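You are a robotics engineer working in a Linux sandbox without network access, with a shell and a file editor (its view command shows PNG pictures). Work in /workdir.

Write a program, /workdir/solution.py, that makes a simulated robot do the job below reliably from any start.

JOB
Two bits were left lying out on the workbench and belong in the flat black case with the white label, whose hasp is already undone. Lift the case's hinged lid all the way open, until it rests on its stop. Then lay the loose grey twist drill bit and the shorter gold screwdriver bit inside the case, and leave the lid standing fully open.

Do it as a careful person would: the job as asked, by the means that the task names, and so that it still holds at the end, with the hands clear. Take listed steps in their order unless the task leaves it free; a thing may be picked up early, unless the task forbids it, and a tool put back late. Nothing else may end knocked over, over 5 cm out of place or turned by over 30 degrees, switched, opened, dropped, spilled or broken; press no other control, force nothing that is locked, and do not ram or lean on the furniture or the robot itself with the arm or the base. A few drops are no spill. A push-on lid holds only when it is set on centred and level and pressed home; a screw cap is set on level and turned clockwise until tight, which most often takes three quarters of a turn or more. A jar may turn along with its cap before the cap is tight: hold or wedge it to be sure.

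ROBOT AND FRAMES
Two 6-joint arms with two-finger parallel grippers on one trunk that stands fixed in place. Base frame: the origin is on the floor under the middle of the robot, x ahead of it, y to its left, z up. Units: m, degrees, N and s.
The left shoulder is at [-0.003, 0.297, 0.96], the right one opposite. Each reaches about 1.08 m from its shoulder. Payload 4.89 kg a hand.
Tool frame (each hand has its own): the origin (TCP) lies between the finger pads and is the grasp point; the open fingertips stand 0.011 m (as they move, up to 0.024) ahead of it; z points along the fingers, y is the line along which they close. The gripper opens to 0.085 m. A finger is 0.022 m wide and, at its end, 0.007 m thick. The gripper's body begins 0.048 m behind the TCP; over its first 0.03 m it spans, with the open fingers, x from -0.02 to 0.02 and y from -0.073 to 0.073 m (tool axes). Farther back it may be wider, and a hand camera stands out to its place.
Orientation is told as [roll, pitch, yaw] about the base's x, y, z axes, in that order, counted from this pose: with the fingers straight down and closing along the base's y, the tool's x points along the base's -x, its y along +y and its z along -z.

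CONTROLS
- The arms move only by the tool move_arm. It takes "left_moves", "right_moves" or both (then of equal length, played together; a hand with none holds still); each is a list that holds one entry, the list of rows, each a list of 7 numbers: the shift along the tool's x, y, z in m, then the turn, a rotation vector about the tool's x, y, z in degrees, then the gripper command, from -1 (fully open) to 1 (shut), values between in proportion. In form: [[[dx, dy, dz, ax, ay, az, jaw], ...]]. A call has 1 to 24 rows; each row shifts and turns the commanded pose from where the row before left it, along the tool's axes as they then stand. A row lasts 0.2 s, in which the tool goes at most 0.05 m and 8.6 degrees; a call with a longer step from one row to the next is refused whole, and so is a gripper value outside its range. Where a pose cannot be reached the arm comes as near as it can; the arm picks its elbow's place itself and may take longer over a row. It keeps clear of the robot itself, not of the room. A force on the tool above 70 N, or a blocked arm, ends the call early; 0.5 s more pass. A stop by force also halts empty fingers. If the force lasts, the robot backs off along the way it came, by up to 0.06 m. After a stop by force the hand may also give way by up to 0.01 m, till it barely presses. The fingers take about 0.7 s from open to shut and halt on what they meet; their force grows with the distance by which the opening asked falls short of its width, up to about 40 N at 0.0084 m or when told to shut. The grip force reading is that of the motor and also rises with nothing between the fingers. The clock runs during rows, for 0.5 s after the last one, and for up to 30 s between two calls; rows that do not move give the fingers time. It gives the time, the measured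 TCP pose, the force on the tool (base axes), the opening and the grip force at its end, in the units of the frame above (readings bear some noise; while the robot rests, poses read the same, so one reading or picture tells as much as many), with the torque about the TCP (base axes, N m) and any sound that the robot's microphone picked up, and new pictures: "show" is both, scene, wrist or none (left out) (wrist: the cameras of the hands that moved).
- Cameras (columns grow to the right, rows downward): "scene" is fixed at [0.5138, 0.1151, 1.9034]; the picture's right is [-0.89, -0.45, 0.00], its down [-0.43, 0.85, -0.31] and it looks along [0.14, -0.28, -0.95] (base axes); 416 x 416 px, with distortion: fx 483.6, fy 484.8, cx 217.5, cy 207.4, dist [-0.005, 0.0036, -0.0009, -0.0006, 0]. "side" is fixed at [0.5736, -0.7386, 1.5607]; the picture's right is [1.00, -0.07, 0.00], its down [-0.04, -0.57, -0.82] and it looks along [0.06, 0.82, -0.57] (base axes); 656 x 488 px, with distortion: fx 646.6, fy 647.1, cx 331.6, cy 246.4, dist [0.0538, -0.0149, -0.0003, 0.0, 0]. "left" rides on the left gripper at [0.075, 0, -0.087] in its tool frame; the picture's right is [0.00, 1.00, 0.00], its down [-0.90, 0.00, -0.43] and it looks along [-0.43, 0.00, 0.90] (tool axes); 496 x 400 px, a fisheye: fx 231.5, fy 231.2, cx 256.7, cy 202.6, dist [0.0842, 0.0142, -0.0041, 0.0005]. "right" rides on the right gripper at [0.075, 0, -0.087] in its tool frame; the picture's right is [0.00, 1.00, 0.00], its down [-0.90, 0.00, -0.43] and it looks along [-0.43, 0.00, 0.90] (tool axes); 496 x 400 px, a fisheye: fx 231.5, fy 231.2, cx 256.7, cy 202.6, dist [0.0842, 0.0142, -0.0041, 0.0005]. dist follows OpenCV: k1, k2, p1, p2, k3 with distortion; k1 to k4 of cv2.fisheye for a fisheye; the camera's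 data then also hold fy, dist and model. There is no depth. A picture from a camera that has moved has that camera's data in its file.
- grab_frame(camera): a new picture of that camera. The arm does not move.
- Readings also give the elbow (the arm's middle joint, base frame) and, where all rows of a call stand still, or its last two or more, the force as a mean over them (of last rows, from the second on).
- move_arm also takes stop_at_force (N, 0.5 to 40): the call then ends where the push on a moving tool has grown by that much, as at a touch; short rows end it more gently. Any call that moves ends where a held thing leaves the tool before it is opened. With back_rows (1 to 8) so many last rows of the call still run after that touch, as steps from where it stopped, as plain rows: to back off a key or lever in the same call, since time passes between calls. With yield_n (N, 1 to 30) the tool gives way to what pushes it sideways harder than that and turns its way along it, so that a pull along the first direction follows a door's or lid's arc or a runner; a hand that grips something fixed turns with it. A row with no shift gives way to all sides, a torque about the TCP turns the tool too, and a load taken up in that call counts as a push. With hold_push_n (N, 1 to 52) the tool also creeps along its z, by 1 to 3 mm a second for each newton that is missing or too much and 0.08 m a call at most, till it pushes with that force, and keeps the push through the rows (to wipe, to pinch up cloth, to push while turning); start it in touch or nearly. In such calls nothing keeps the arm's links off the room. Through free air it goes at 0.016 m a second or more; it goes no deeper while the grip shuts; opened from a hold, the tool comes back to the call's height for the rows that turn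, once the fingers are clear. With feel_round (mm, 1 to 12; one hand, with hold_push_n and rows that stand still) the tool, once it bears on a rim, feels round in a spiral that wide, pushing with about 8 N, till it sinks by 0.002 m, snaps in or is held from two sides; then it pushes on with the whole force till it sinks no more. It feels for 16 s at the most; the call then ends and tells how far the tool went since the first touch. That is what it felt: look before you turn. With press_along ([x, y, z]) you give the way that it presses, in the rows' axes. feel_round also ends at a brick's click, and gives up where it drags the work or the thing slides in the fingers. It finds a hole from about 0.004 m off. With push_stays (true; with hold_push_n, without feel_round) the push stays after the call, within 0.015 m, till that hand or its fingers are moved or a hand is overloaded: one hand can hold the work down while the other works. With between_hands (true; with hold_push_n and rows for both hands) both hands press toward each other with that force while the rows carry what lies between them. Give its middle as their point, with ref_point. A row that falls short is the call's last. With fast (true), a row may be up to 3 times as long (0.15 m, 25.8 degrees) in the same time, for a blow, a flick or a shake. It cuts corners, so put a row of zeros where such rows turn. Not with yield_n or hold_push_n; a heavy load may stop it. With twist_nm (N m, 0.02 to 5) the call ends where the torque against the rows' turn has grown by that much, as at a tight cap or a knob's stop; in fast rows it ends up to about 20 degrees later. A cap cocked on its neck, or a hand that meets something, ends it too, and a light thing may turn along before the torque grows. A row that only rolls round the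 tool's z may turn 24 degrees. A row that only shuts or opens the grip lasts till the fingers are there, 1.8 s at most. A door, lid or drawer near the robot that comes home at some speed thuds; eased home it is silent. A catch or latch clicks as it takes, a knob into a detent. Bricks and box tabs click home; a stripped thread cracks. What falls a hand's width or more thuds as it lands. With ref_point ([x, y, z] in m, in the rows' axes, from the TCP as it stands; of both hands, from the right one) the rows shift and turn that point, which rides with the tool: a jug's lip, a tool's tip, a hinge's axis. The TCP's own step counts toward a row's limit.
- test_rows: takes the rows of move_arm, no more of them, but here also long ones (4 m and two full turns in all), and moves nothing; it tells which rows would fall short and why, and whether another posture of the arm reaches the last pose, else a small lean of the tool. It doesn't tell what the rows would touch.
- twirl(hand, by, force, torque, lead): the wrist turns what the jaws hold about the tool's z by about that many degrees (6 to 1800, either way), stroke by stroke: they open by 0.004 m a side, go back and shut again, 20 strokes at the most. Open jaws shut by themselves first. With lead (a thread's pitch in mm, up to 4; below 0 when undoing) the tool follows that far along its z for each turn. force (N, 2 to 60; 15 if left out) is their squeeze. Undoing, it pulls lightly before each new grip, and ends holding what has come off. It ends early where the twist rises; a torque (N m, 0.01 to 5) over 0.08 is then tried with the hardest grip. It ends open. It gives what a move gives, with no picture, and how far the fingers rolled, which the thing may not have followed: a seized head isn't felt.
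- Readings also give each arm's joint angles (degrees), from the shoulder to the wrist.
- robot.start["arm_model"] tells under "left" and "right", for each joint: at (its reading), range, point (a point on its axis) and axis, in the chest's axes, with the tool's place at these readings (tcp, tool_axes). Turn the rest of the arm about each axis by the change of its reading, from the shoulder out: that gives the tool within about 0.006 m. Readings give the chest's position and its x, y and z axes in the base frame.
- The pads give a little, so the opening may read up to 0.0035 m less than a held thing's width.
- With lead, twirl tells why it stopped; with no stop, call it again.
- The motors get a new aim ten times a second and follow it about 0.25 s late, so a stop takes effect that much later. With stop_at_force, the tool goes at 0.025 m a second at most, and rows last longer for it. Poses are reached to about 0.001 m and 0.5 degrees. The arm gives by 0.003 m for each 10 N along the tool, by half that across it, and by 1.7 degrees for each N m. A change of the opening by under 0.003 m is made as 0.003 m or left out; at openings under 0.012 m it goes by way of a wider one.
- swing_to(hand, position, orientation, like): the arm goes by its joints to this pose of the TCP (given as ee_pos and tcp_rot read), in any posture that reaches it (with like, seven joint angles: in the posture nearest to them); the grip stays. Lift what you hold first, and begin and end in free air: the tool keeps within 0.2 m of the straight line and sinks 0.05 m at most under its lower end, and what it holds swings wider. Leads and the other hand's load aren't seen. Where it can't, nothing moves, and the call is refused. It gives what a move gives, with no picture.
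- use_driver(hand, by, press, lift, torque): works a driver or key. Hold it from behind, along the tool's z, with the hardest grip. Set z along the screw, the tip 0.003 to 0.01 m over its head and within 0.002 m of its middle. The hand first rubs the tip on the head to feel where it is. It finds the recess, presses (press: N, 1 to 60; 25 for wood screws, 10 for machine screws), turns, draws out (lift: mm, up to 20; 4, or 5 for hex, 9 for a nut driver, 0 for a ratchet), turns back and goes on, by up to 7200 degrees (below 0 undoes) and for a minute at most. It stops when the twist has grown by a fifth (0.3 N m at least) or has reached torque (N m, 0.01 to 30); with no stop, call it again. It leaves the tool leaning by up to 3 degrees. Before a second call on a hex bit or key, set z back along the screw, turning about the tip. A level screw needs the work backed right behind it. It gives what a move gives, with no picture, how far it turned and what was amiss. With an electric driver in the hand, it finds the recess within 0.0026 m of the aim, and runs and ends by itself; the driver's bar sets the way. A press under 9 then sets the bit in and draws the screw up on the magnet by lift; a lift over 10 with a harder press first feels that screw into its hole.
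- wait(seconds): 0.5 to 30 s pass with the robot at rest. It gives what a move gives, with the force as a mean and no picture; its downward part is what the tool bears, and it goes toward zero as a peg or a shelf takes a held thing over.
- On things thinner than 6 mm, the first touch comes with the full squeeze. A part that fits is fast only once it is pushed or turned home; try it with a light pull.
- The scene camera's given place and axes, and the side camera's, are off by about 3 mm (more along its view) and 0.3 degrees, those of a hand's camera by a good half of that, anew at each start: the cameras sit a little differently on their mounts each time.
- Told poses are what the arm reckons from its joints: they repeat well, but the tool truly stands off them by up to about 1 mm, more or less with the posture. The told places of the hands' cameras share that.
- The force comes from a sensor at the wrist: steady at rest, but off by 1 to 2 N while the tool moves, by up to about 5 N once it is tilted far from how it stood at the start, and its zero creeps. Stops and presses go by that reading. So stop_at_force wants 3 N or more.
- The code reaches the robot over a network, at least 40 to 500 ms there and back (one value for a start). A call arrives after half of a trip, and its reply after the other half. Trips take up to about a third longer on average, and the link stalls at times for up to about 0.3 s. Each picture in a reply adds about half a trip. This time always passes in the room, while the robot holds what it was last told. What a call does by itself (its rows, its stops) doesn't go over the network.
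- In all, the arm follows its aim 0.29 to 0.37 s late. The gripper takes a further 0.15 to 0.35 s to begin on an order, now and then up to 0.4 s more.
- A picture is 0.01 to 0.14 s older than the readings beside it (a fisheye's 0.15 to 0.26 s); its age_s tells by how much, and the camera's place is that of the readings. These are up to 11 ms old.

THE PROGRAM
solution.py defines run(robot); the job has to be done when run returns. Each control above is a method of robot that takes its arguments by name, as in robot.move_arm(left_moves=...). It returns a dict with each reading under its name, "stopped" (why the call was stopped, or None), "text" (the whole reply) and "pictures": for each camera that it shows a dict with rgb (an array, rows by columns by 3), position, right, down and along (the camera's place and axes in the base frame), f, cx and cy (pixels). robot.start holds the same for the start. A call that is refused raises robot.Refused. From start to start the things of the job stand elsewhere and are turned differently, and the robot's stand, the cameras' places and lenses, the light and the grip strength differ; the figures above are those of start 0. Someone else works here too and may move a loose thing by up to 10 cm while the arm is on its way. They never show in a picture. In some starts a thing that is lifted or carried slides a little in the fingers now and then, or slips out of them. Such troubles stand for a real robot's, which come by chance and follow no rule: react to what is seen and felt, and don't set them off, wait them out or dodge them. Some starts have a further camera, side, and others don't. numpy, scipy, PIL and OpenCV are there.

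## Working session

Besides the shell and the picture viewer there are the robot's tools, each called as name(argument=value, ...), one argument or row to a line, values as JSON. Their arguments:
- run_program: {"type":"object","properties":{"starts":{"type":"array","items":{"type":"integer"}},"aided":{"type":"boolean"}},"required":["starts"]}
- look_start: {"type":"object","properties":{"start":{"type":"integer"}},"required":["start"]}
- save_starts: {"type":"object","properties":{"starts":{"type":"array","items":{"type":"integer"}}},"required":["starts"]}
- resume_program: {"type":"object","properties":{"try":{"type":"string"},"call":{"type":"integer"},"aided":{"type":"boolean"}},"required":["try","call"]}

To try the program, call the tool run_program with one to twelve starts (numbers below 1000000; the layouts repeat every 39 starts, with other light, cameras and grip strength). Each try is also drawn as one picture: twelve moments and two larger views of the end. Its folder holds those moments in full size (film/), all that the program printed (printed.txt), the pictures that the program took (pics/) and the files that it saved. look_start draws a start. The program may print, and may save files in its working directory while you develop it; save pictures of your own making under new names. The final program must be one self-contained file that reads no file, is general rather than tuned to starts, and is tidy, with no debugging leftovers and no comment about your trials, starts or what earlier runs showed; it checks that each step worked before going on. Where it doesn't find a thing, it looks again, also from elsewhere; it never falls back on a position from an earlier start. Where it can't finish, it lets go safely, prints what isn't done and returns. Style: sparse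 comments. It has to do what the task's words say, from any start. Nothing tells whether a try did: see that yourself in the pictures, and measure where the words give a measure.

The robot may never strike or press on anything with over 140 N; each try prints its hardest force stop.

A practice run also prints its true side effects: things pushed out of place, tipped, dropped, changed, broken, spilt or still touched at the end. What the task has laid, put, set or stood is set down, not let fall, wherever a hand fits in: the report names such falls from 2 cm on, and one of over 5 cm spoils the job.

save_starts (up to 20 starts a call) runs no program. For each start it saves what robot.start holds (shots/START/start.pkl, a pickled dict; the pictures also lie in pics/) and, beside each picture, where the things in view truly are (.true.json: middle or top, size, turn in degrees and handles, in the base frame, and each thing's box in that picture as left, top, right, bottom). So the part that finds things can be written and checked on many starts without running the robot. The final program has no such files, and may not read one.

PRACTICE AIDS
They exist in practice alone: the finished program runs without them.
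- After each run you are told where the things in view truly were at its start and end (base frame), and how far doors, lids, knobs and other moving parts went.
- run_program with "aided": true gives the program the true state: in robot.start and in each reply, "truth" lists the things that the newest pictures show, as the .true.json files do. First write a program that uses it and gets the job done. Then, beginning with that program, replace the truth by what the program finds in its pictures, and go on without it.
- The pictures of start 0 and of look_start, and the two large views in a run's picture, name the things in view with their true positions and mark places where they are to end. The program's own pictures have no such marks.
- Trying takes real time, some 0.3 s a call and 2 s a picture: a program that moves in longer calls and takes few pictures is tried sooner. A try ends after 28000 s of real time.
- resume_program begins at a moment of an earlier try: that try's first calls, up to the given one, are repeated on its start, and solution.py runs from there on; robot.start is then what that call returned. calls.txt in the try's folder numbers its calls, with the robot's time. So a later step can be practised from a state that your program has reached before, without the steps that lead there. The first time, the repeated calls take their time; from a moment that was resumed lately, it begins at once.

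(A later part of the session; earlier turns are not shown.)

View /workdir/v/a.jpg

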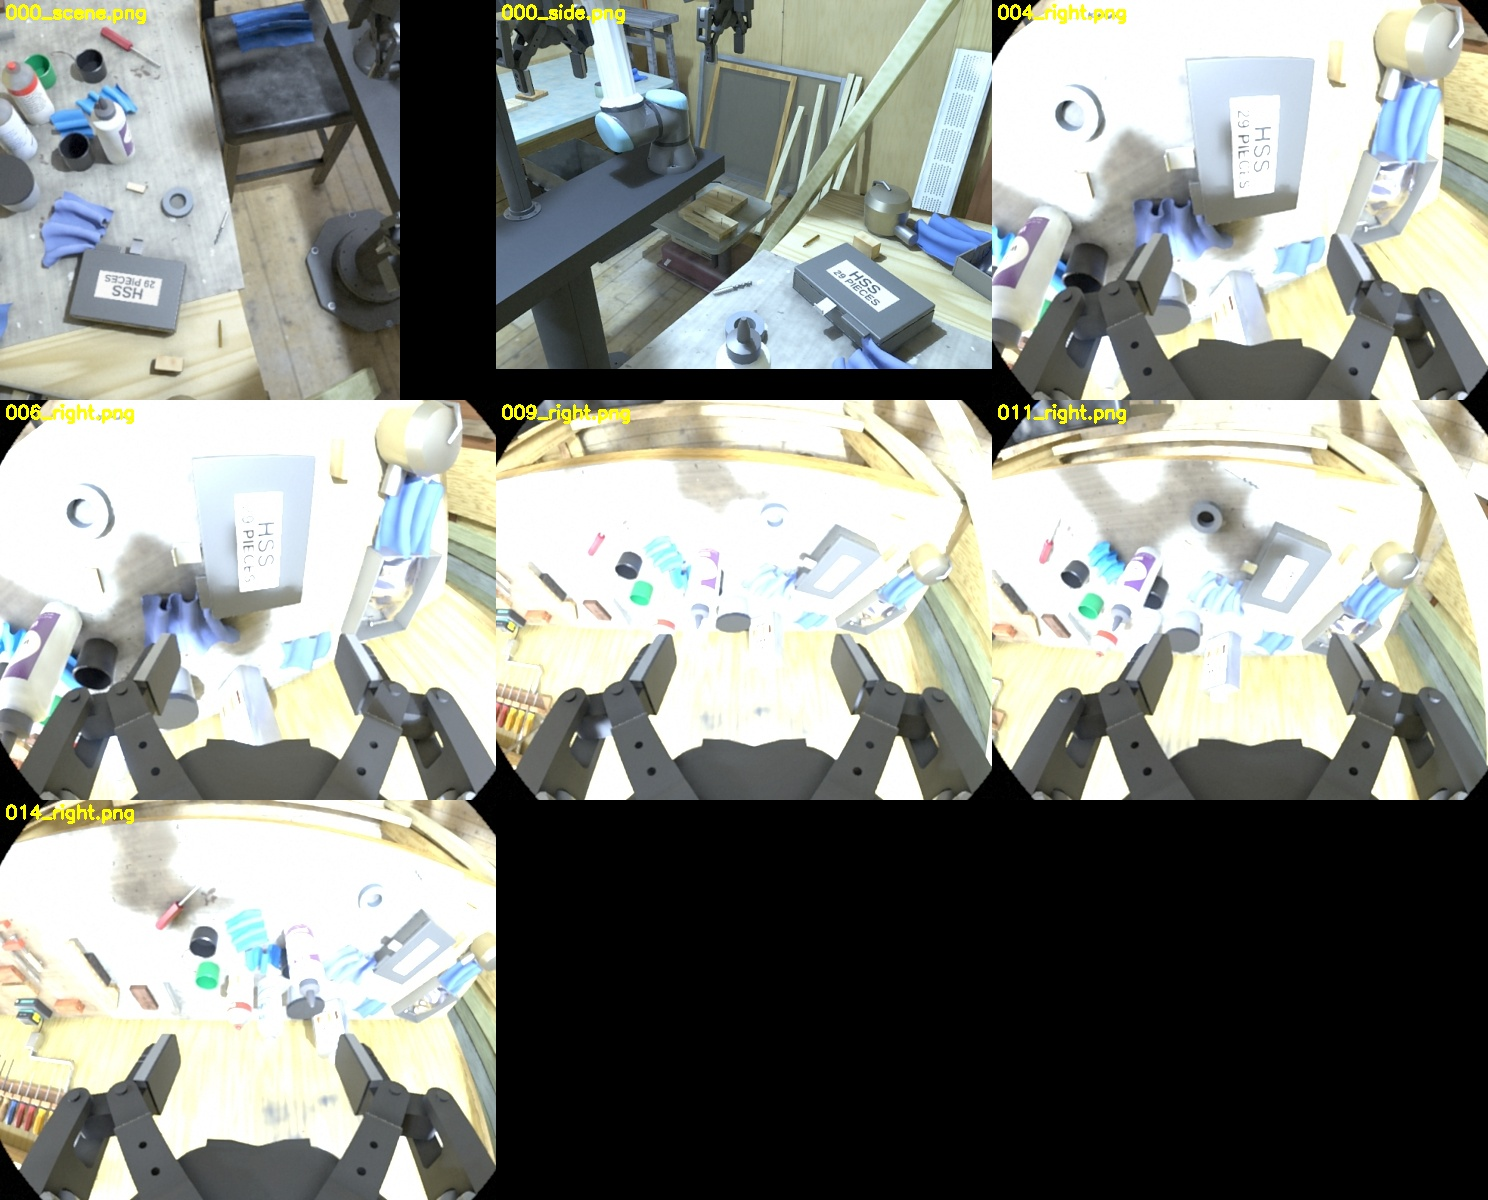

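```bash
cd /workdir && cat vis.py
```

```text
"""Open the drill bit case with the right hand and lay the two loose bits in it."""
from collections import namedtuple
from itertools import islice, product
from operator import attrgetter

import cv2
import numpy as np
from scipy.spatial.transform import Rotation

X, Y, Z = np.eye(3)
DOWN = np.diag([-1.0, 1.0, -1.0])
FULLY_OPEN = 0.085
SHOULDER = np.array([-0.003, -0.297, 0.96])
# The shut hand as balls (x, y, z, radius) in the tool frame: a finger with its links; camera and wrist.
FINGER = np.array([[-0.005, 0.006, 0.012, 0.008], [0.005, 0.006, 0.012, 0.008],
                   [0, 0.021, -0.029, 0.012], [0, 0.04, -0.063, 0.021]])
HAND_BULK = np.vstack([FINGER, FINGER * (1, -1, 1, 1),
                       [[0.075, 0, -0.097, 0.028], [0, 0, -0.12, 0.048], [0, 0, -0.18, 0.05]]])
BENCH_GUESS = 0.9
CARRY_HEIGHT, SAFE_HEIGHT = 0.052, 0.165
# Where to take a bit (0 its middle, -1 and 1 its ends) and with what opening, in order of choice.
GRIPS = ((0, 0.028), (-1, 0.018), (1, 0.018), (0, 0.014), (-1, 0.014), (1, 0.014))

# Case frame: origin on the bench under its middle, x along the hinge, y toward it.
BODY = np.array([[-0.099, -0.064, 0.0], [0.099, 0.064, 0.038]])
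HOLLOW = np.array([[-0.095, -0.060, 0.005], [0.095, 0.060, 0.038]])
LID = np.array([[-0.0995, -0.0655, 0.0395], [0.0995, 0.0625, 0.050]])
LABEL = np.array([[-0.060, -0.025, 0.050], [0.060, 0.025, 0.050]])
HINGE = np.array([0.0, 0.0646, 0.038])
LID_STOP = 110.0
STOCK_ROW = 0.028  # the case's own drill bits lie in two rows, this far from its middle
FAIR_FIT, FIRM_FIT = 0.35, 0.39
SURVEY_POINTS = ((-0.14, 0.01, 0.19), (-0.10, -0.10, 0.19), (-0.19, 0.04, 0.19), (-0.19, -0.08, 0.19),
                 (-0.04, -0.13, 0.20), (-0.13, -0.03, 0.24))


def rot(axis, degrees):
    return Rotation.from_rotvec(np.multiply.outer(np.radians(degrees), axis)).as_matrix()


def fingertip(opening):
    """How far the fingertips stand ahead of the TCP."""
    return np.sqrt(0.0571 ** 2 - (opening / 2 - 0.0048) ** 2) * 0.93 - 0.0289


class Case(namedtuple("Case", "x y z yaw lid")):
    @property
    def axes(self):
        return rot(Z, self.yaw)

    def to_base(self, local):
        return np.asarray(local) @ self.axes.T + self[:3]

    def to_local(self, points):
        return (np.asarray(points) - self[:3]) @ self.axes


class View:
    """A picture, its camera model and a mask of the pixels that show the room."""

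    def __init__(self, picture, hand=None):
        self.cam = picture
        self.position = np.asarray(picture["position"], float)
        self.axes = np.array([picture[k] for k in ("right", "down", "along")], float)
        self.log = np.log(np.asarray(picture["rgb"], np.float32) + 12)
        rows, cols = np.indices(self.log.shape[:2])
        free = np.ones(rows.shape, np.uint8)
        if picture.get("model") == "fisheye":
            free[np.hypot(cols - picture["cx"], rows - picture["cy"]) > 1.18 * picture["f"]] = 0
        if hand is not None:
            tcp, axes, opening = hand
            tip, half = fingertip(opening), opening / 2
            parts = [(0.02, (-0.04, 0.04), (-0.08, -0.046))]
            for s in (-1, 1):
                parts.append((0.012, (s * (half - 0.001), s * (half + 0.010)), (-0.05, tip + 0.002)))
                parts.append((0.016, (s * half, s * 0.085), (-0.08, tip - 0.034)))
            for x, y, z in parts:
                corners = self.project(tcp + np.array(list(product((-x, x), y, z))) @ axes.T)
                cv2.fillConvexPoly(free, cv2.convexHull(corners.astype(np.int32)), 0)
        self.free = free.astype(np.float32)
        self._slopes = {}

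    def project(self, points):
        c = self.cam
        k = c.get("dist", np.zeros(5))
        x, y, z = np.moveaxis(((points - self.position) @ self.axes.T).astype(np.float32), -1, 0)
        if c.get("model") == "fisheye":
            r = np.hypot(x, y) + 1e-9
            angle = np.minimum(np.arctan2(r, z), 1.6)
            scale = angle * np.polyval([*k[3::-1], 1], angle ** 2) / r
            u, v = x * scale, y * scale
        else:
            x, y = x / np.maximum(z, 1e-3), y / np.maximum(z, 1e-3)
            r2 = np.minimum(x * x + y * y, 2)
            scale = np.polyval([k[4], k[1], k[0], 1], r2)
            u = x * scale + 2 * k[2] * x * y + k[3] * (r2 + 2 * x * x)
            v = y * scale + 2 * k[3] * x * y + k[2] * (r2 + 2 * y * y)
        return np.stack([c["cx"] + c["f"] * u, c["cy"] + c.get("fy", c["f"]) * v], -1).astype(np.float32)

    def plan(self, centre, half, step):
        """The level plane through centre as a square map: log colours, validity, points."""
        ticks = np.arange(-round(half / step), round(half / step) + 1) * step
        points = centre + ticks[None, :, None] * X + ticks[:, None, None] * Y
        pixels = self.project(points)
        return (cv2.remap(self.log, pixels, None, cv2.INTER_LINEAR, borderMode=cv2.BORDER_REPLICATE),
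                cv2.remap(self.free, pixels, None, cv2.INTER_NEAREST), points)

    def slopes(self, blur):
        """Gradients of brightness and of warmth, in units of a step's height."""
        if blur not in self._slopes:
            planes = np.dstack([self.log.mean(2), self.log[..., 0] - self.log[..., 2]])
            planes = cv2.GaussianBlur(planes, (0, 0), blur) * 2.5 * np.hypot(blur, 0.8)
            self._slopes[blur] = np.dstack([np.gradient(planes, axis=1), np.gradient(planes, axis=0)])
        return self._slopes[blur]


def peaks(score, count, radius):
    """The highest well separated maxima of a map, as (value, row, column)."""
    score, found = score.copy(), []
    for _ in range(count):
        _, value, _, (col, row) = cv2.minMaxLoc(score)
        found.append((value, row, col))
        cv2.circle(score, (col, row), radius, -9, -1)
    return found


def turned_grid(half, step, yaw):
    """Lengthwise and crosswise coordinates of a kernel's cells."""
    y, x = (np.indices((2 * half + 1,) * 2) - half) * step
    c, s = np.cos(np.radians(yaw)), np.sin(np.radians(yaw))
    return x * c + y * s, y * c - x * s


def spot_labels(view, centre, half):
    """Likely places of the shut case: a white label on a dark lid on a lighter bench."""
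    step, reach = 0.004, 35
    image, valid, points = view.plan(centre + LID[1, 2] * Z, half, step)
    grey = image.min(2)
    yaws, scores = np.arange(-90, 90, 6), []
    for yaw in yaws:
        u, v = np.abs(turned_grid(reach, step, yaw))
        label, lid = np.maximum(u - LABEL[1, 0], v - LABEL[1, 1]), np.maximum(u - LID[1, 0], v - LID[1, 1])

        def mean(source, part):
            return cv2.filter2D(source, -1, np.float32(part / part.sum()), borderType=cv2.BORDER_CONSTANT)

        margin = (label > 0.006) & (lid < -0.006)
        dark = mean(grey, margin)
        rough = np.sqrt(np.maximum(mean(grey * grey, margin) - dark * dark, 0))
        contrast = mean(grey, label < -0.002) - dark
        scores.append(np.where(mean(valid, lid < 0) > 0.8, contrast / (rough + 0.25), 0))
    best = np.argmax(scores, 0)
    return [Case(*points[row, col, :2], centre[2], yaws[best[row, col]], 0.0)
            for _, row, col in peaks(np.max(scores, 0), 3, 15)]


def facing_front(case, view):
    """Turn a shut case round if need be: the label's long line of print is on the hasp's side."""
    grid = np.stack(np.meshgrid(np.r_[-46:-32, 33:47], np.arange(8, 20), [50]), -1)[:, :, 0] / 1000
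    ink = [np.abs(np.diff(cv2.remap(view.log, view.project(case.to_base(grid * (1, s, 1))), None,
                                    cv2.INTER_LINEAR), axis=1)).mean() for s in (-1, 1)]
    return case if ink[0] > ink[1] else case._replace(yaw=case.yaw % 360 - 180)


def box_edges(box, eye, inward=False):
    """Short pieces of those edges of a box that border a face turned to the eye."""
    facing = np.array([eye < box[0], eye > box[1]]) ^ inward
    if inward:
        facing[1, 2] = False
    pieces = []
    for along in range(3):
        a, b = (along + 1) % 3, (along + 2) % 3
        count = round((box[1, along] - box[0, along]) / 0.012)
        for i, j in product((0, 1), repeat=2):
            if count > 1 and (facing[i, a] or facing[j, b] or (inward and (2, 1) in ((a, i), (b, j)))):
                edge = np.empty((count, 2, 3))
                edge[..., a], edge[..., b] = box[i, a], box[j, b]
                edge[..., along] = np.linspace(*box[:, along], 2 * count + 1)[1::2, None] + (-0.002, 0.002)
                pieces.append(edge)
    return np.concatenate(pieces) if pieces else np.empty((0, 2, 3))


def hidden_by(box, points, eye):
    hits = (box[:, None] + [[[0.0008]], [[-0.0008]]] - eye) / (points - eye + 1e-12)
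    enter, leave = hits.min(0).max(1), hits.max(0).min(1)
    return (enter < leave) & (enter < 1)


def visible_edges(case, view):
    """Edge pieces of body and lid, each in its own frame, that this view should show."""
    swing = rot(X, -case.lid)
    eye = case.to_local(view.position)
    lid_eye = HINGE + (eye - HINGE) @ swing
    inner = box_edges(HOLLOW, eye, inward=True)
    middle = inner.mean(1)
    at_rim = middle + (eye - middle) * ((HOLLOW[1, 2] - middle[:, 2:]) / (eye[2] - middle[:, 2:]))
    body = np.concatenate([box_edges(BODY, eye), inner[(np.abs(at_rim) <= HOLLOW[1] + 1e-4).all(1)]])
    body = body[~hidden_by(LID, HINGE + (body.mean(1) - HINGE) @ swing, lid_eye)]
    lid = box_edges(LID, lid_eye)
    if lid_eye[2] > LID[1, 2] + 0.04:
        lid = np.concatenate([lid, box_edges(LABEL, lid_eye)])
    return body, lid[~hidden_by(BODY, HINGE + (lid.mean(1) - HINGE) @ swing.T, eye)]


def edge_support(poses, edges, view, blur):
    """For each pose, how well the picture's gradients agree with the edges (0 to 1)."""
    body, lid = (e.reshape(-1, 3) for e in edges)
    if len(body) + len(lid) < 40:
        return np.zeros(len(poses))
    lid = HINGE + (lid - HINGE) @ rot(X, poses[:, 4])
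    local = np.concatenate([np.broadcast_to(body, (len(poses), *body.shape)), lid], 1)
    ends = view.project(local @ rot(Z, -poses[:, 3]) + poses[:, None, :3])
    middle, run = (ends[:, ::2] + ends[:, 1::2]) / 2, ends[:, 1::2] - ends[:, ::2]
    run /= np.linalg.norm(run, axis=-1, keepdims=True) + 1e-6
    slope = cv2.remap(view.slopes(blur), middle, None, cv2.INTER_LINEAR)
    seen = cv2.remap(view.free, middle, None, cv2.INTER_NEAREST)
    across = np.linalg.norm(slope[..., :2] * run[..., 1:] - slope[..., 2:] * run[..., :1], axis=-1)
    along = np.linalg.norm(slope[..., :2] * run[..., :1] + slope[..., 2:] * run[..., 1:], axis=-1)
    sharp = np.maximum(across - 1.5 * along, 0)
    weight = seen + 0.25 * (1 - seen)
    return (weight * np.where(seen > 0, sharp / (sharp + 0.2), 0.2)).sum(1) / weight.sum(1)


def fit_case(view, guess, spread):
    """Shrinking random search for the case's pose and lid angle; gives (support, case)."""
    rng = np.random.default_rng(0)
    mean, cov = np.array(guess, float), np.diag(np.square(spread)) + 1e-14 * np.eye(5)
    for blur in (3.0,) * 2 + (1.6,) * 3 + (0.8,) * 7:
        poses = np.vstack([mean, rng.multivariate_normal(mean, cov, 300)])
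        poses[:, 4] = np.maximum(poses[:, 4], 0)
        support = edge_support(poses, visible_edges(Case(*mean), view), view, blur)
        elite = poses[np.argsort(-support)[:25]]
        mean, cov = elite[:10].mean(0), 0.2 * cov + 0.8 * np.cov(elite.T)
    return support.max(), Case(*mean)


def find_shut_case(view, centre, half):
    support, case = max(fit_case(view, guess, (0.006, 0.006, 0.007, 3, 0))
                        for guess in spot_labels(view, centre, half))
    return case if support > 0.45 else None


def track_case(view, case):
    """Measure a case that was seen before, and its lid; None if it is not within about 10 cm."""
    def refine(guess):
        return max(fit_case(view, guess._replace(lid=lid), (0.005, 0.005, 0, 2, 8 if lid else 0))
                   for lid in (0, 20, 45, 65, 90, LID_STOP))

    support, found = refine(case)
    if support > FAIR_FIT:
        return found
    wide = sorted(fit_case(view, case._replace(x=case.x + dx, y=case.y + dy), (0.02, 0.02, 0, 10, 0))
                  for dx, dy in product((-0.09, -0.045, 0, 0.045, 0.09), repeat=2))
    support, found = max(refine(guess) for _, guess in wide[-2:])
    return found if support > FIRM_FIT else None
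```

```bash
cd /workdir && cat bits.py && cat dev.py && cat mk.sh && cat util.py
```

```text
def strip(plane, u0, u1, v0, v1):
    """For each cell of a 1 mm map, the mean over a rectangle given relative to it."""
    return np.roll(cv2.blur(plane, (u1 - u0 + 1, v1 - v0 + 1)), (-((v0 + v1 + 1) // 2), -((u0 + u1 + 1) // 2)), (0, 1))


def ridge(plane, u0, u1, core):
    """How much a piece of line stands out over the stronger of its two flanks."""
    flank = strip(plane, u0, u1, -2, 2)
    return strip(plane, u0, u1, -core, core) - np.maximum(np.roll(flank, core + 5, 0), np.roll(flank, -core - 5, 0))


def all_of(*scores):
    return (np.mean(scores, 0) + np.min(scores, 0)) / 2


def gold_bit_score(grey, warmth):
    """A warm bar, 45 mm long, that does not go on beyond its ends."""
    bar = all_of(*(ridge(warmth, u - 7, u + 7, 2) for u in (-15, 0, 15)))
    beyond = np.maximum(ridge(warmth, -34, -26, 2), ridge(warmth, 26, 34, 2))
    return bar - np.maximum(beyond, 0)


def drill_bit_score(grey, warmth):
    """Three glinting twists in line with a smooth shank, 75 mm in all."""
    across, along = (g / (g + 0.04) for g in np.abs(np.gradient(grey)))
    spot = strip(grey, -1, 1, -2, 2)
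    glint = np.clip(spot - np.maximum(np.roll(spot, 4, 1), np.roll(spot, -4, 1)), 0, 0.25)
    twist = np.tanh((ridge(along, -6, 6, 3) + glint) / 0.4)
    smooth = np.tanh(ridge(across - along, -5, 5, 4) / 0.25)
    flute = all_of(*(np.roll(twist, -u, 1) for u in (6, 19, 32)))
    shank = np.mean([np.roll(smooth, -u, 1) for u in (-32, -20, -8)], 0)
    return flute * (1 + shank) / 2


BitKind = namedtuple("BitKind", "name score length width faint clear slot has_lookalikes")
BITS = (BitKind("drill bit", drill_bit_score, length=0.075, width=0.008,
                faint=0.30, clear=0.50, slot=0.03, has_lookalikes=True),
        BitKind("screwdriver bit", gold_bit_score, length=0.045, width=0.006,
                faint=0.18, clear=0.26, slot=-0.05, has_lookalikes=False))
Sighting = namedtuple("Sighting", "score point yaw")


def spot_bits(view, kind, centre, reach, yaws=range(0, 360, 6), allowed=None):
    """The best matches for a bit lying level with centre and within reach of it."""
    image, valid, points = view.plan(centre, reach + 0.05, 0.001)
    planes = cv2.GaussianBlur(np.dstack([image.mean(2), image[..., 0] - image[..., 2], valid]), (0, 0), 0.6)
    middle, scores = (len(valid) - 1) / 2, []
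    for yaw in yaws:
        turn = cv2.getRotationMatrix2D((middle, middle), float(yaw), 1)
        grey, warmth, seen = cv2.split(cv2.warpAffine(planes, turn, valid.shape))
        score = kind.score(grey, warmth) * (strip(seen, -30, 30, -6, 6) > 0.95)
        scores.append(cv2.warpAffine(score, turn, valid.shape, flags=cv2.INTER_LINEAR | cv2.WARP_INVERSE_MAP))
    keep = np.linalg.norm(points - centre, axis=-1) < reach
    if allowed:
        keep &= allowed(points)
    best = np.argmax(scores, 0)
    return [Sighting(value, points[row, col], yaws[best[row, col]])
            for value, row, col in peaks(np.where(keep, np.max(scores, 0), np.float32(-1)), 5, 40)]


def spot_again(view, kind, bit):
    return spot_bits(view, kind, bit.point, 0.007, bit.yaw + np.arange(-8, 9, 2))[0]


def agreed_bits(views, kind, centre, allowed):
    """Bits that the newest view and an earlier one show at the same place."""
    for bit in spot_bits(views[-1], kind, centre, 0.3, allowed=allowed):
        pair = (spot_again(views[-1], kind, bit),
                max((spot_again(view, kind, bit) for view in views[:-1]), key=attrgetter("score")))
        bit = Sighting(*(np.mean(values, 0) for values in zip(*pair)))
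        ends = bit.point + np.outer((-0.025, 0.025), rot(Z, bit.yaw)[:, 0])
        if min(s.score for s in pair) > kind.faint and allowed(ends).all():
            yield bit


def _wrap(owner, name, show):
    get = owner.__getitem__ if isinstance(owner, dict) else lambda n: getattr(owner, n)
    f = get(name)
    def g(*a, **k):
        r = f(*a, **k)
        t = show(r, *a, **k)
        if t: print(t, end=' ')
        return r
    owner.__setitem__(name, g) if isinstance(owner, dict) else setattr(owner, name, g)
def _c(c): return 'None' if c is None else f'({c.x:.3f},{c.y:.3f},{c.z:.3f},{c.yaw:.0f},{c.lid:.0f})'
def _b(b): return 'None' if b is None else f'({b.score:.2f},{b.point[0]:.3f},{b.point[1]:.3f},{b.yaw:.0f})'
_read = Hand.read
def _r(self, reply):
    self.last = reply
    return _read(self, reply)
Hand.read = _r
def has_moved(before, after):
    return np.hypot(after.x - before.x, after.y - before.y) > 0.008 or abs(after.yaw - before.yaw) > 4
_wrap(Job, 'measure_case', lambda r, j: f'L{j.case.lid:.0f}')
_wrap(globals(), 'track_case', lambda r, v, c: 'TRACK' + _c(r) if r is None or has_moved(c, r) else '')
_wrap(Job, 'find_bit', lambda r, j, *k: _b(r))
_wrap(Job, 'make_room', lambda r, j, b: r and 'ROOM')
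_wrap(Hand, 'lower_onto', lambda r, h, l: f'g{r*1000:.0f}')
_wrap(Hand, 'follow', lambda r, h, *w, **k: '' if r or k.get('touch') == 4 else f'STOP[{str(h.last["stopped"])[-24:]} {((h.pose.point-w[-1].point)*1000).round()} op{h.pose.opening}]')
_wrap(Job, 'pick', lambda r, j, *a: ('' if r else 'EMPTY') + (f'/lean{j.grasp.lean},oh{j.grasp.overhang:.3f}' if j.grasp.lean or j.grasp.overhang else ''))
_wrap(Job, 'lay', lambda r, *a: '' if r else 'LAYFAIL')
_wrap(Job, 'lies_in_case', lambda r, j, k: ('in' if r else 'NOTIN') + ('2' if j.hand.pose.point[2] - j.case.z < 0.155 else ''))
_wrap(Hand, 'can_reach', lambda r, *a: '' if r else 'x')
cat vis.py bits.py act.py $1 > solution.py && python3 -c "import solution" && wc -l solution.py
import json,pickle,glob,numpy as np
def truth(s):
    T={}
    for f in sorted(glob.glob(f'shots/{s}/pics/*.true.json')):
        for t in json.load(open(f))['things']:
            T.setdefault(t['name'],t)
    return T
def start(s): return pickle.load(open(f'shots/{s}/start.pkl','rb'))
import cv2
def project(cam,P):
    P=np.asarray(P,float); d=P-cam['position']
    x,y,z=d@cam['right'],d@cam['down'],d@cam['along']
    k=cam.get('dist',np.zeros(5))
    if cam.get('model')=='fisheye':
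        r=np.hypot(x,y)+1e-12; th=np.arctan2(r,z); t2=th*th
        s=th*(1+t2*(k[0]+t2*(k[1]+t2*(k[2]+t2*k[3]))))/r
        u,v=x*s,y*s
    else:
        a,b=x/z,y/z; r2=a*a+b*b; g=1+r2*(k[0]+r2*(k[1]+r2*k[4]))
        u=a*g+2*k[2]*a*b+k[3]*(r2+2*a*a); v=b*g+k[2]*(r2+2*b*b)+2*k[3]*a*b
    return np.stack([cam['cx']+cam['f']*u,cam['cy']+cam.get('fy',cam['f'])*v],-1)
def loadpic(f):
    c={k:(np.array(v) if isinstance(v,list) else v) for k,v in json.load(open(f[:-4]+'.json')).items()}
    c['rgb']=cv2.imread(f)[:,:,::-1].copy(); return c
def ortho(cam,c,yaw,z,hu,hv,res):
    a=np.radians(yaw); U=np.array([np.cos(a),np.sin(a),0]); V=np.array([-np.sin(a),np.cos(a),0])
    us=np.arange(-hu,hu+1e-9,res); vs=np.arange(hv,-hv-1e-9,-res)
    P=np.array([c[0],c[1],z])+us[None,:,None]*U+vs[:,None,None]*V
    m=project(cam,P).astype(np.float32)
    return cv2.remap(cam['rgb'],m[...,0],m[...,1],cv2.INTER_CUBIC)
def alldata(pat='runs/*/data.pkl',skip=('005',)):
    for f in sorted(glob.glob(pat)):
        if f.split('/')[1][:3] in skip: continue
        yield f.split('/')[1],pickle.load(open(f,'rb'))
def bits_of(D):
    B={}
    for d in D:
        for t in d[3]:
            if t['name'] in('drill bit','driver bit') and t['centre'][2]<0.907: B.setdefault(t['name'],t)
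    return B
```

```bash
cd /workdir && cat act.py
```

```text
class Unfinished(Exception):
    pass


class Pose(namedtuple("Pose", "point axes opening")):
    @property
    def tip_height(self):
        """The height of the fingertips' lowest corner."""
        return self.point[2] - np.abs(self.axes[2]) @ (0.011, self.opening / 2 + 0.007, fingertip(self.opening))

    @property
    def bulk(self):
        spread = np.outer(np.sign(HAND_BULK[:, 1]), self.opening / 2 * Y)
        return self.point + (HAND_BULK[:, :3] + spread) @ self.axes.T

    def shifted(self, vector):
        return self._replace(point=self.point + vector)

    def withdrawn(self, distance):
        return self.shifted(-distance * self.axes[:, 2])

    def tips_at(self, height):
        return self.shifted((height - self.tip_height) * Z)

    def raised_to(self, height):
        """Up, and drawn in toward the shoulder so that it stays within reach."""
        inward = (SHOULDER - self.point) * (1, 1, 0)
        return self.shifted(max(height - self.tip_height, 0) * (Z + 0.6 * inward / np.linalg.norm(inward)))


def leaning(sideways, forward):
    """Fingers down, then pointed so many degrees to the left and ahead."""
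    return rot(X, sideways) @ rot(Y, -forward) @ DOWN


def by_case(case, point, axes, opening=FULLY_OPEN):
    return Pose(case.to_base(point), case.axes @ axes, opening)


def on_lid_arc(case, angle, along, radius, opening):
    """The pose that puts a corner of the lower fingertip on a circle round the hinge."""
    axes = leaning(45, 25)
    corner = HINGE + rot(X, -angle) @ (along, -radius, 0)
    return by_case(case, corner - axes @ (0.011, -opening / 2, fingertip(opening)), axes, opening)


def crowding(case, poses):
    """By how much the hand comes nearer than 12 mm to the case or its lid."""
    centres = case.to_local([pose.bulk for pose in poses])
    gaps = [np.linalg.norm(points - np.clip(points, *box), axis=-1) - HAND_BULK[:, 3]
            for points, box in ((centres, BODY), (HINGE + (centres - HINGE) @ rot(X, -case.lid), LID))]
    return max(0.012 - np.min(gaps), 0)


Grasp = namedtuple("Grasp", "cost pose lean overhang")


def grasps(case, bit, along, opening):
    """Ways to take a bit so far from its middle that clear the case, the plain and roomy ones first."""
    spot, options = bit.point + along * rot(Z, bit.yaw)[:, 0], []
    for half_turn, skew, lean in product((0, 180), (0, -15, 15, -30, 30), (0, 12, 24)):
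        axes = rot(Z, bit.yaw + half_turn + skew) @ leaning(0, lean)
        wide = opening + 0.025 * abs(np.tan(np.radians(skew)))
        pose = Pose(spot - fingertip(wide) * axes[:, 2], axes, wide).tips_at(case.z)
        behind_lid = max(np.max(case.to_local(pose.bulk)[:, 1] + HAND_BULK[:, 3]) - 0.16, 0)
        camera_outward = axes[:2, 0] @ (pose.point - SHOULDER)[:2]
        tight = crowding(case, [pose.shifted(z * Z) for z in np.linspace(0, CARRY_HEIGHT, 4)])
        if tight < 0.01 and (lean == 0 or camera_outward < 0.1):
            cost = abs(skew) / 20 + lean / 15 + camera_outward + 150 * behind_lid + 250 * tight
            options.append(Grasp(cost, pose, lean, -along if half_turn else along))
    return sorted(options, key=attrgetter("cost"))


class Hand:
    """One arm, commanded by poses in the base frame."""

    def __init__(self, robot, side):
        self.robot, self.side = robot, side
        self.read(robot.start)
        self.aim = self.pose._replace(opening=FULLY_OPEN)

    def read(self, reply):
        turn = Rotation.from_euler("xyz", reply[f"{self.side}_tcp_rot"], degrees=True)
        self.pose = Pose(np.array(reply[f"{self.side}_ee_pos"]), turn.as_matrix() @ DOWN, reply[f"{self.side}_opening"])
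        return reply

    def steps(self, way, step):
        for a, b in zip((self.aim, *way), way):
            shift, turn = b.point - a.point, Rotation.from_matrix(a.axes.T @ b.axes).as_rotvec()
            count = int(max(np.linalg.norm(shift) / step, np.degrees(np.linalg.norm(turn)) / 7) + 0.999) or 1
            for share in np.arange(1, count + 1) / count:
                yield Pose(a.point + share * shift, a.axes @ Rotation.from_rotvec(share * turn).as_matrix(), b.opening)

    def moves(self, poses):
        rows = [np.r_[(b.point - a.point) @ a.axes, Rotation.from_matrix(a.axes.T @ b.axes).as_rotvec(degrees=True),
                      1 - 2 * b.opening / FULLY_OPEN].tolist() for a, b in zip((self.aim, *poses), poses)]
        return {f"{self.side}_moves": [rows]}

    def can_reach(self, *way):
        return f"{self.side} hand would fall short" not in self.robot.test_rows(**self.moves(way))

    def follow(self, *way, step=0.04, touch=None):
        """Go through the poses; False if a touch, a slip or the arm's reach ended it early."""
        steps = list(self.steps(way, step))
        options = {"stop_at_force": touch} if touch else {}
        for first in range(0, len(steps), 24):
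            part = steps[first:first + 24]
            reply = self.read(self.robot.move_arm(**self.moves(part), **options))
            self.aim = part[-1]
            if reply["stopped"] or np.linalg.norm(self.pose.point - self.aim.point) > 0.008:
                self.aim = self.pose._replace(opening=self.aim.opening)
                return False
        return True

    def set_opening(self, opening):
        self.follow(self.aim._replace(opening=opening))

    def lower_onto(self, level):
        """Feel down toward a level; gives how far over it the fingertips stopped."""
        if self.follow(self.aim.tips_at(level + 0.012), step=0.002, touch=6):
            for _ in range(2):
                self.follow(self.aim.tips_at(level - 0.011), step=0.001, touch=4)
                if self.pose.tip_height < level + 0.005:
                    break
        gap = self.pose.tip_height - level
        self.follow(self.aim._replace(point=self.pose.point + 0.001 * Z))
        return gap

    def holds(self, kind):
        return self.aim.opening == 0 and abs(self.pose.opening - kind.width) < 0.0035

    def look(self):
        return View(self.robot.grab_frame(camera=self.side)["pictures"][self.side], self.pose)


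class Job:
    def __init__(self, robot):
        self.robot = robot
        self.hand = Hand(robot, "right")
        self.rest = self.hand.aim
        self.case = self.first_place = self.grasp = None

    def park_left_hand(self):
        Hand(self.robot, "left").follow(Pose(np.array([0.33, 0.27, 1.32]), DOWN, FULLY_OPEN))

    def search_views(self):
        for name in ("side", "scene"):
            if name in self.robot.start["pictures"]:
                yield View(self.robot.start["pictures"][name])
        for point, forward in (((0.50, -0.15, 1.28), 30), ((0.58, -0.02, 1.28), 20), ((0.55, -0.35, 1.30), 30)):
            self.hand.follow(Pose(np.array(point), leaning(0, forward), FULLY_OPEN))
            yield self.hand.look()

    def find_case(self):
        for view in self.search_views():
            case = find_shut_case(view, np.array([0.75, 0.0, BENCH_GUESS]), 0.5)
            if case:
                self.hand.follow(by_case(case, (-0.02, -0.05, 0.21), leaning(15, 12)))
                view = self.hand.look()
                case = find_shut_case(view, np.array(case[:3]), 0.2)
            if case:
                self.case = self.first_place = self.feel_height(facing_front(case, view), view)
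            if self.case:
                return
        raise Unfinished("the case was not found")

    def feel_height(self, case, view):
        """One picture tells height poorly: touch the lid, then fit the case again at that level."""
        for _ in range(2):
            level = case.z + LID[1, 2]
            above = by_case(case, (-0.03, 0, 0), leaning(15, 12), 0.03).tips_at(level + 0.03)
            self.hand.follow(above)
            gap = self.hand.lower_onto(level)
            self.hand.follow(above.shifted(0.025 * Z))
            sight = view.position - case.to_base(LID[1, 2] * Z)
            guess = Case(*(case[:3] + gap * sight / sight[2]), case.yaw, case.lid)
            case = fit_case(view, guess, (0.004, 0.004, 0, 1, 0))[1]
            if abs(gap) < 0.009:
                return case
        return None

    def measure_case(self):
        """Look at the case from above, for its place and for the angle of its lid."""
        for point, lean in (((-0.10, -0.03, 0.24), (15, 15)), ((-0.05, -0.07, 0.26), (20, 15)),
                            ((-0.14, -0.01, 0.30), (5, 20))):
            self.hand.follow(by_case(self.case, point, leaning(*lean)))
            case = track_case(self.hand.look(), self.case)
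            if case:
                self.case = case
                return
        raise Unfinished("the case was lost from sight")

    def lift_lid_by_tab(self):
        """Slip a fingertip under the lid's tab and swing the lid well over half way up."""
        def under_tab(angle):
            return on_lid_arc(self.case, angle, 0.044, 0.136 + 0.003 * max(angle, 0) / 65, 0.06)

        start = under_tab(self.case.lid - 6)
        if self.hand.follow(start.withdrawn(0.05).shifted(0.04 * Z), start.withdrawn(0.04)):
            self.hand.follow(start, touch=6)
        if np.linalg.norm(self.hand.pose.point - start.point) < 0.008:
            self.hand.follow(*map(under_tab, np.linspace(self.case.lid - 3, 65, 18)), under_tab(60))
        self.hand.follow(self.hand.aim.withdrawn(0.06))

    def push_lid_to_stop(self):
        """Push on the lid's inner face to a little past where its stop holds it."""
        def inside(angle):
            return on_lid_arc(self.case, angle, 0.0, 0.118, FULLY_OPEN)

        start = min(self.case.lid, 95) - 7
        if self.hand.follow(inside(start).withdrawn(0.08), inside(start), step=0.025):
            angles = np.r_[np.arange(start + 4, LID_STOP - 6, 4), LID_STOP + np.arange(-5, 4, 1.4)]
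            self.hand.follow(*map(inside, angles))
            self.hand.follow(inside(LID_STOP - 5), step=0.004)
        self.hand.follow(self.hand.aim.withdrawn(0.08))

    def open_lid(self):
        attempts = 0
        while self.case.lid < LID_STOP - 6:
            attempts += 1
            if attempts > 8:
                raise Unfinished("the lid would not go to its stop")
            if self.case.lid < 50:
                self.lift_lid_by_tab()
            else:
                self.push_lid_to_stop()
            self.measure_case()

    def check_lid(self):
        self.rise()
        self.measure_case()
        self.open_lid()

    def low(self, pose):
        """The pose at the height for carrying: just over the case's rim."""
        return pose.tips_at(self.case.z + CARRY_HEIGHT)

    def high(self, pose):
        """The pose raised over the open lid."""
        return pose.raised_to(self.case.z + SAFE_HEIGHT)

    def rise(self):
        clear = max(self.hand.aim, self.low(self.hand.aim), key=attrgetter("tip_height"))
        self.hand.follow(clear, self.high(clear), step=0.03)

    def find_bit(self, kind, last_place):
        """Look over the bench from one place after another until two views agree on the bit."""
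        def outside_case(points):
            return (np.abs(self.case.to_local(points)[..., :2]) > BODY[1, :2]).any(-1)

        def trust(bit):
            if last_place is None:
                return bit.score
            return bit.score * np.interp(np.linalg.norm((bit.point - last_place)[:2]), (0.08, 0.2), (1.1, 0.8))

        views = []
        for point in SURVEY_POINTS:
            self.hand.follow(Pose(self.first_place.to_base(point), DOWN, FULLY_OPEN))
            views.append(self.hand.look())
            if len(views) > 1:
                centre = np.r_[self.hand.pose.point[:2], self.case.z + kind.width / 2]
                bit = max(agreed_bits(views, kind, centre, outside_case), key=trust, default=None)
                if bit and trust(bit) > kind.clear:
                    return bit
        return None

    def straddle(self, kind, bit, misses):
        """Bring the fingers down beside a bit; if something is in their way, nearer to it or by its ends."""
        def reachable(grasp):
            return self.hand.can_reach(self.high(self.low(grasp.pose)), self.low(grasp.pose), grasp.pose)

        for end, opening in GRIPS:
            options = grasps(self.case, bit, end * (kind.length / 2 - 0.011), opening)
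            choices = list(islice(filter(reachable, options), misses + 1))
            if choices:
                self.grasp = choices[-1]
                hover = self.low(self.grasp.pose)
                if not self.hand.follow(self.high(hover), hover, touch=9):
                    return False
                if self.hand.lower_onto(self.case.z) < 0.004 + 0.001 * misses:
                    return True
                self.rise()
        return False

    def make_room(self, bit):
        """Ease the case a little away from a bit that lies too near its wall for a finger."""
        case, hand = self.case, self.hand
        spot = case.to_local(bit.point)
        gaps = BODY[0, :2] - spot[:2]
        inward, axes = (X, leaning(10, 25)) if gaps[0] > gaps[1] else (Y, leaning(30, 10))
        way, depth = case.axes @ inward, np.clip(0.034 - gaps.max(), 0.015, 0.028)
        if not 0 < gaps.max() < 0.04 or np.linalg.norm(case[:3] + depth * way - self.first_place[:3]) > 0.041:
            return False
        wall = np.where(inward, BODY[0], np.clip(spot, -0.025, 0.025))
        touching = by_case(case, wall - 0.008 * inward - fingertip(0) * axes[:, 2], axes, 0).tips_at(case.z + 0.012)
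        before = touching.shifted(-0.015 * way)
        if hand.follow(self.high(self.low(before)), self.low(before), before, touch=9):
            hand.follow(touching.shifted(depth * way), step=0.003, touch=15)
            hand.follow(hand.aim.shifted(-0.01 * way))
        self.check_lid()
        return True

    def pick(self, kind):
        hand = self.hand
        hand.set_opening(0)
        if hand.holds(kind):
            hand.follow(self.low(hand.aim), step=0.012)
        if hand.holds(kind):
            return True
        hand.set_opening(self.grasp.pose.opening)
        return False

    def carry_to(self, end):
        """Go level to a pose, straight if the lid allows it, else round the case's near end."""
        start, lengthwise = self.low(self.hand.aim), self.case.axes[:, 0]
        ways = [[start, end]]
        for back in (0, 0.03, 0.06):
            corner = start.shifted(-back * lengthwise)
            ways.append([start, corner, end.shifted(((corner.point - end.point) @ lengthwise) * lengthwise), end])
        best = min(ways, key=lambda way: round(crowding(self.case, self.hand.steps(way, 0.01)), 3))
        return self.hand.follow(*best, step=0.03)

    def lay(self, kind):
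        """Carry the bit low and set it down along the middle of the case."""
        hand, axes = self.hand, leaning(12, self.grasp.lean)
        for slot in kind.slot + self.grasp.overhang + np.array([0, -0.008, 0.008, -0.016]):
            if not self.carry_to(self.low(by_case(self.case, slot * X - fingertip(0) * axes[:, 2], axes, 0))):
                break
            down = hand.lower_onto(self.case.z + HOLLOW[0, 2]) < 0.013 or not hand.holds(kind)
            if down:
                hand.set_opening(0.02)
            hand.follow(self.low(hand.aim), step=0.015)
            if down:
                return True
        self.put_back()
        return False

    def put_back(self):
        """Set whatever the fingers still hold down where it was taken."""
        if self.hand.aim.opening == 0 and self.hand.pose.opening > 0.003:
            self.carry_to(self.low(self.grasp.pose._replace(opening=0)))
            self.hand.lower_onto(self.case.z)
            self.hand.set_opening(self.grasp.pose.opening)

    def lies_in_case(self, kind):
        """Whether the case shows such a bit, other than those in its two rows."""
        def within(margin):
            def allowed(points):
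                along, across, _ = np.abs(np.moveaxis(self.case.to_local(points), -1, 0))
                return (along < HOLLOW[1, 0]) & (across < HOLLOW[1, 1]) & (np.abs(across - STOCK_ROW) >= margin)
            return allowed

        turns = np.arange(0, 360, 6)
        askew = turns[np.abs((turns + 90) % 180 - 90) > 15] if kind.has_lookalikes else turns
        floor = self.case.to_base((0, 0, HOLLOW[0, 2] + kind.width / 2))
        for point in ((0.02, -0.02, 0.16), (-0.04, -0.01, 0.15), (0.05, -0.02, 0.13)):
            self.hand.follow(by_case(self.case, point, leaning(12, 10), 0.05))
            view = self.hand.look()
            for yaws, margin in ((turns, 0.01), (askew, 0)):
                if spot_bits(view, kind, floor, 0.11, self.case.yaw + yaws, within(margin))[0].score > 0.5:
                    return True
        return False

    def stow(self, kind):
        tried, last_place = [], None
        for _ in range(8):
            self.rise()
            bit = self.find_bit(kind, last_place)
            if bit is None:
                return self.lies_in_case(kind)
            misses = sum(np.linalg.norm(bit.point - point) < 0.006 for point in tried)
            if misses and self.make_room(bit):
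                tried, misses = [], 0
            tried.append(bit.point)
            held = self.straddle(kind, bit, misses) and self.pick(kind)
            laid = held and self.lay(kind)
            last_place = self.hand.pose.point if held else bit.point
            self.check_lid()
            if laid and self.lies_in_case(kind):
                return True
        return False

    def withdraw(self):
        if self.case:
            self.put_back()
            self.rise()
        self.hand.follow(self.hand.aim.raised_to(self.rest.tip_height), self.rest)


def run(robot):
    job = Job(robot)
    undone = ["open the lid", *(f"lay the {kind.name} in the case" for kind in BITS), "leave the lid fully open"]
    try:
        job.park_left_hand()
        job.find_case()
        job.open_lid()
        undone.remove("open the lid")
        for kind in BITS:
            if job.stow(kind):
                undone.remove(f"lay the {kind.name} in the case")
        job.check_lid()
        undone.remove("leave the lid fully open")
    except Exception as trouble:
        print("Stopped:", trouble)
    try:
        job.withdraw()
    except robot.Refused:
        undone.append("take the hand clear")
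    print("Not done: " + "; ".join(undone) if undone else "Done: the lid stands open and both bits lie in the case.")
```

```bash
cd /workdir && ls shots | sort -n | tr '\n' ' ' && ls runs | tail -30 && ls runs/020_start101/pics && cat runs/020_start101/pics/004*.json
```

```text
0 1 2 3 4 5 6 7 8 9 10 11 12 13 14 15 16 17 18 19 20 21 22 23 24 25 26 27 28 29 30 31 32 33 34 35 36 37 38 39 016_start7
016_start8
017_start1
017_start10
017_start2
017_start3
017_start7
017_start9
018_start11
018_start12
018_start13
018_start2
018_start29
018_start30
019_start12
019_start31
019_start32
019_start33
019_start34
019_start36
020_start100
020_start101
020_start102
020_start103
020_start104
020_start105
020_start106
020_start107
020_start37
020_start38
000_left.json
000_left.png
000_right.json
000_right.png
000_scene.json
000_scene.png
000_side.json
000_side.png
004_right.json
004_right.png
006_right.json
006_right.png
009_right.json
009_right.png
011_right.json
011_right.png
014_right.json
014_right.png
{"position": [0.676, 0.034, 1.1788], "right": [0.3618, 0.8952, 0.2601], "down": [0.6753, -0.444, 0.5889], "along": [0.6427, -0.0373, -0.7653], "f": 231.5, "cx": 256.7, "cy": 202.6, "fy": 231.2, "dist": [0.0842, 0.0142, -0.0041, 0.0005], "model": "fisheye", "age_s": 0.197}
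```

save_starts(
  starts=[101,200,201,202,203,204,205,206,207,208,209,210,211,212,213,214,215,216,217,218],
)

```text
shots/101: start.pkl, pics/000_scene.true.json, pics/000_right.true.json, pics/000_left.true.json, pics/000_side.true.json
shots/200: start.pkl, pics/000_scene.true.json, pics/000_right.true.json, pics/000_left.true.json, pics/000_side.true.json
shots/201: start.pkl, pics/000_scene.true.json, pics/000_right.true.json, pics/000_left.true.json, pics/000_side.true.json
shots/202: start.pkl, pics/000_scene.true.json, pics/000_right.true.json, pics/000_left.true.json, pics/000_side.true.json
shots/203: start.pkl, pics/000_scene.true.json, pics/000_right.true.json, pics/000_left.true.json, pics/000_side.true.json
shots/204: start.pkl, pics/000_scene.true.json, pics/000_right.true.json, pics/000_left.true.json, pics/000_side.true.json
shots/205: start.pkl, pics/000_scene.true.json, pics/000_right.true.json, pics/000_left.true.json, pics/000_side.true.json
shots/206: start.pkl, pics/000_scene.true.json, pics/000_right.true.json, pics/000_left.true.json, pics/000_side.true.json
shots/207: start.pkl, pics/000_scene.true.json, pics/000_right.true.json, pics/000_left.true.json, pics/000_side.true.json
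shots/208: start.pkl, pics/000_scene.true.json, pics/000_right.true.json, pics/000_left.true.json, pics/000_side.true.json
shots/209: start.pkl, pics/000_scene.true.json, pics/000_right.true.json, pics/000_left.true.json, pics/000_side.true.json
shots/210: start.pkl, pics/000_scene.true.json, pics/000_right.true.json, pics/000_left.true.json, pics/000_side.true.json
shots/211: start.pkl, pics/000_scene.true.json, pics/000_right.true.json, pics/000_left.true.json, pics/000_side.true.json
shots/212: start.pkl, pics/000_scene.true.json, pics/000_right.true.json, pics/000_left.true.json, pics/000_side.true.json
shots/213: start.pkl, pics/000_scene.true.json, pics/000_right.true.json, pics/000_left.true.json, pics/000_side.true.json
shots/214: start.pkl, pics/000_scene.true.json, pics/000_right.true.json, pics/000_left.true.json, pics/000_side.true.json
shots/215: start.pkl, pics/000_scene.true.json, pics/000_right.true.json, pics/000_left.true.json, pics/000_side.true.json
shots/216: start.pkl, pics/000_scene.true.json, pics/000_right.true.json, pics/000_left.true.json, pics/000_side.true.json
shots/217: start.pkl, pics/000_scene.true.json, pics/000_right.true.json, pics/000_left.true.json, pics/000_side.true.json
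shots/218: start.pkl, pics/000_scene.true.json, pics/000_right.true.json, pics/000_left.true.json, pics/000_side.true.json
```

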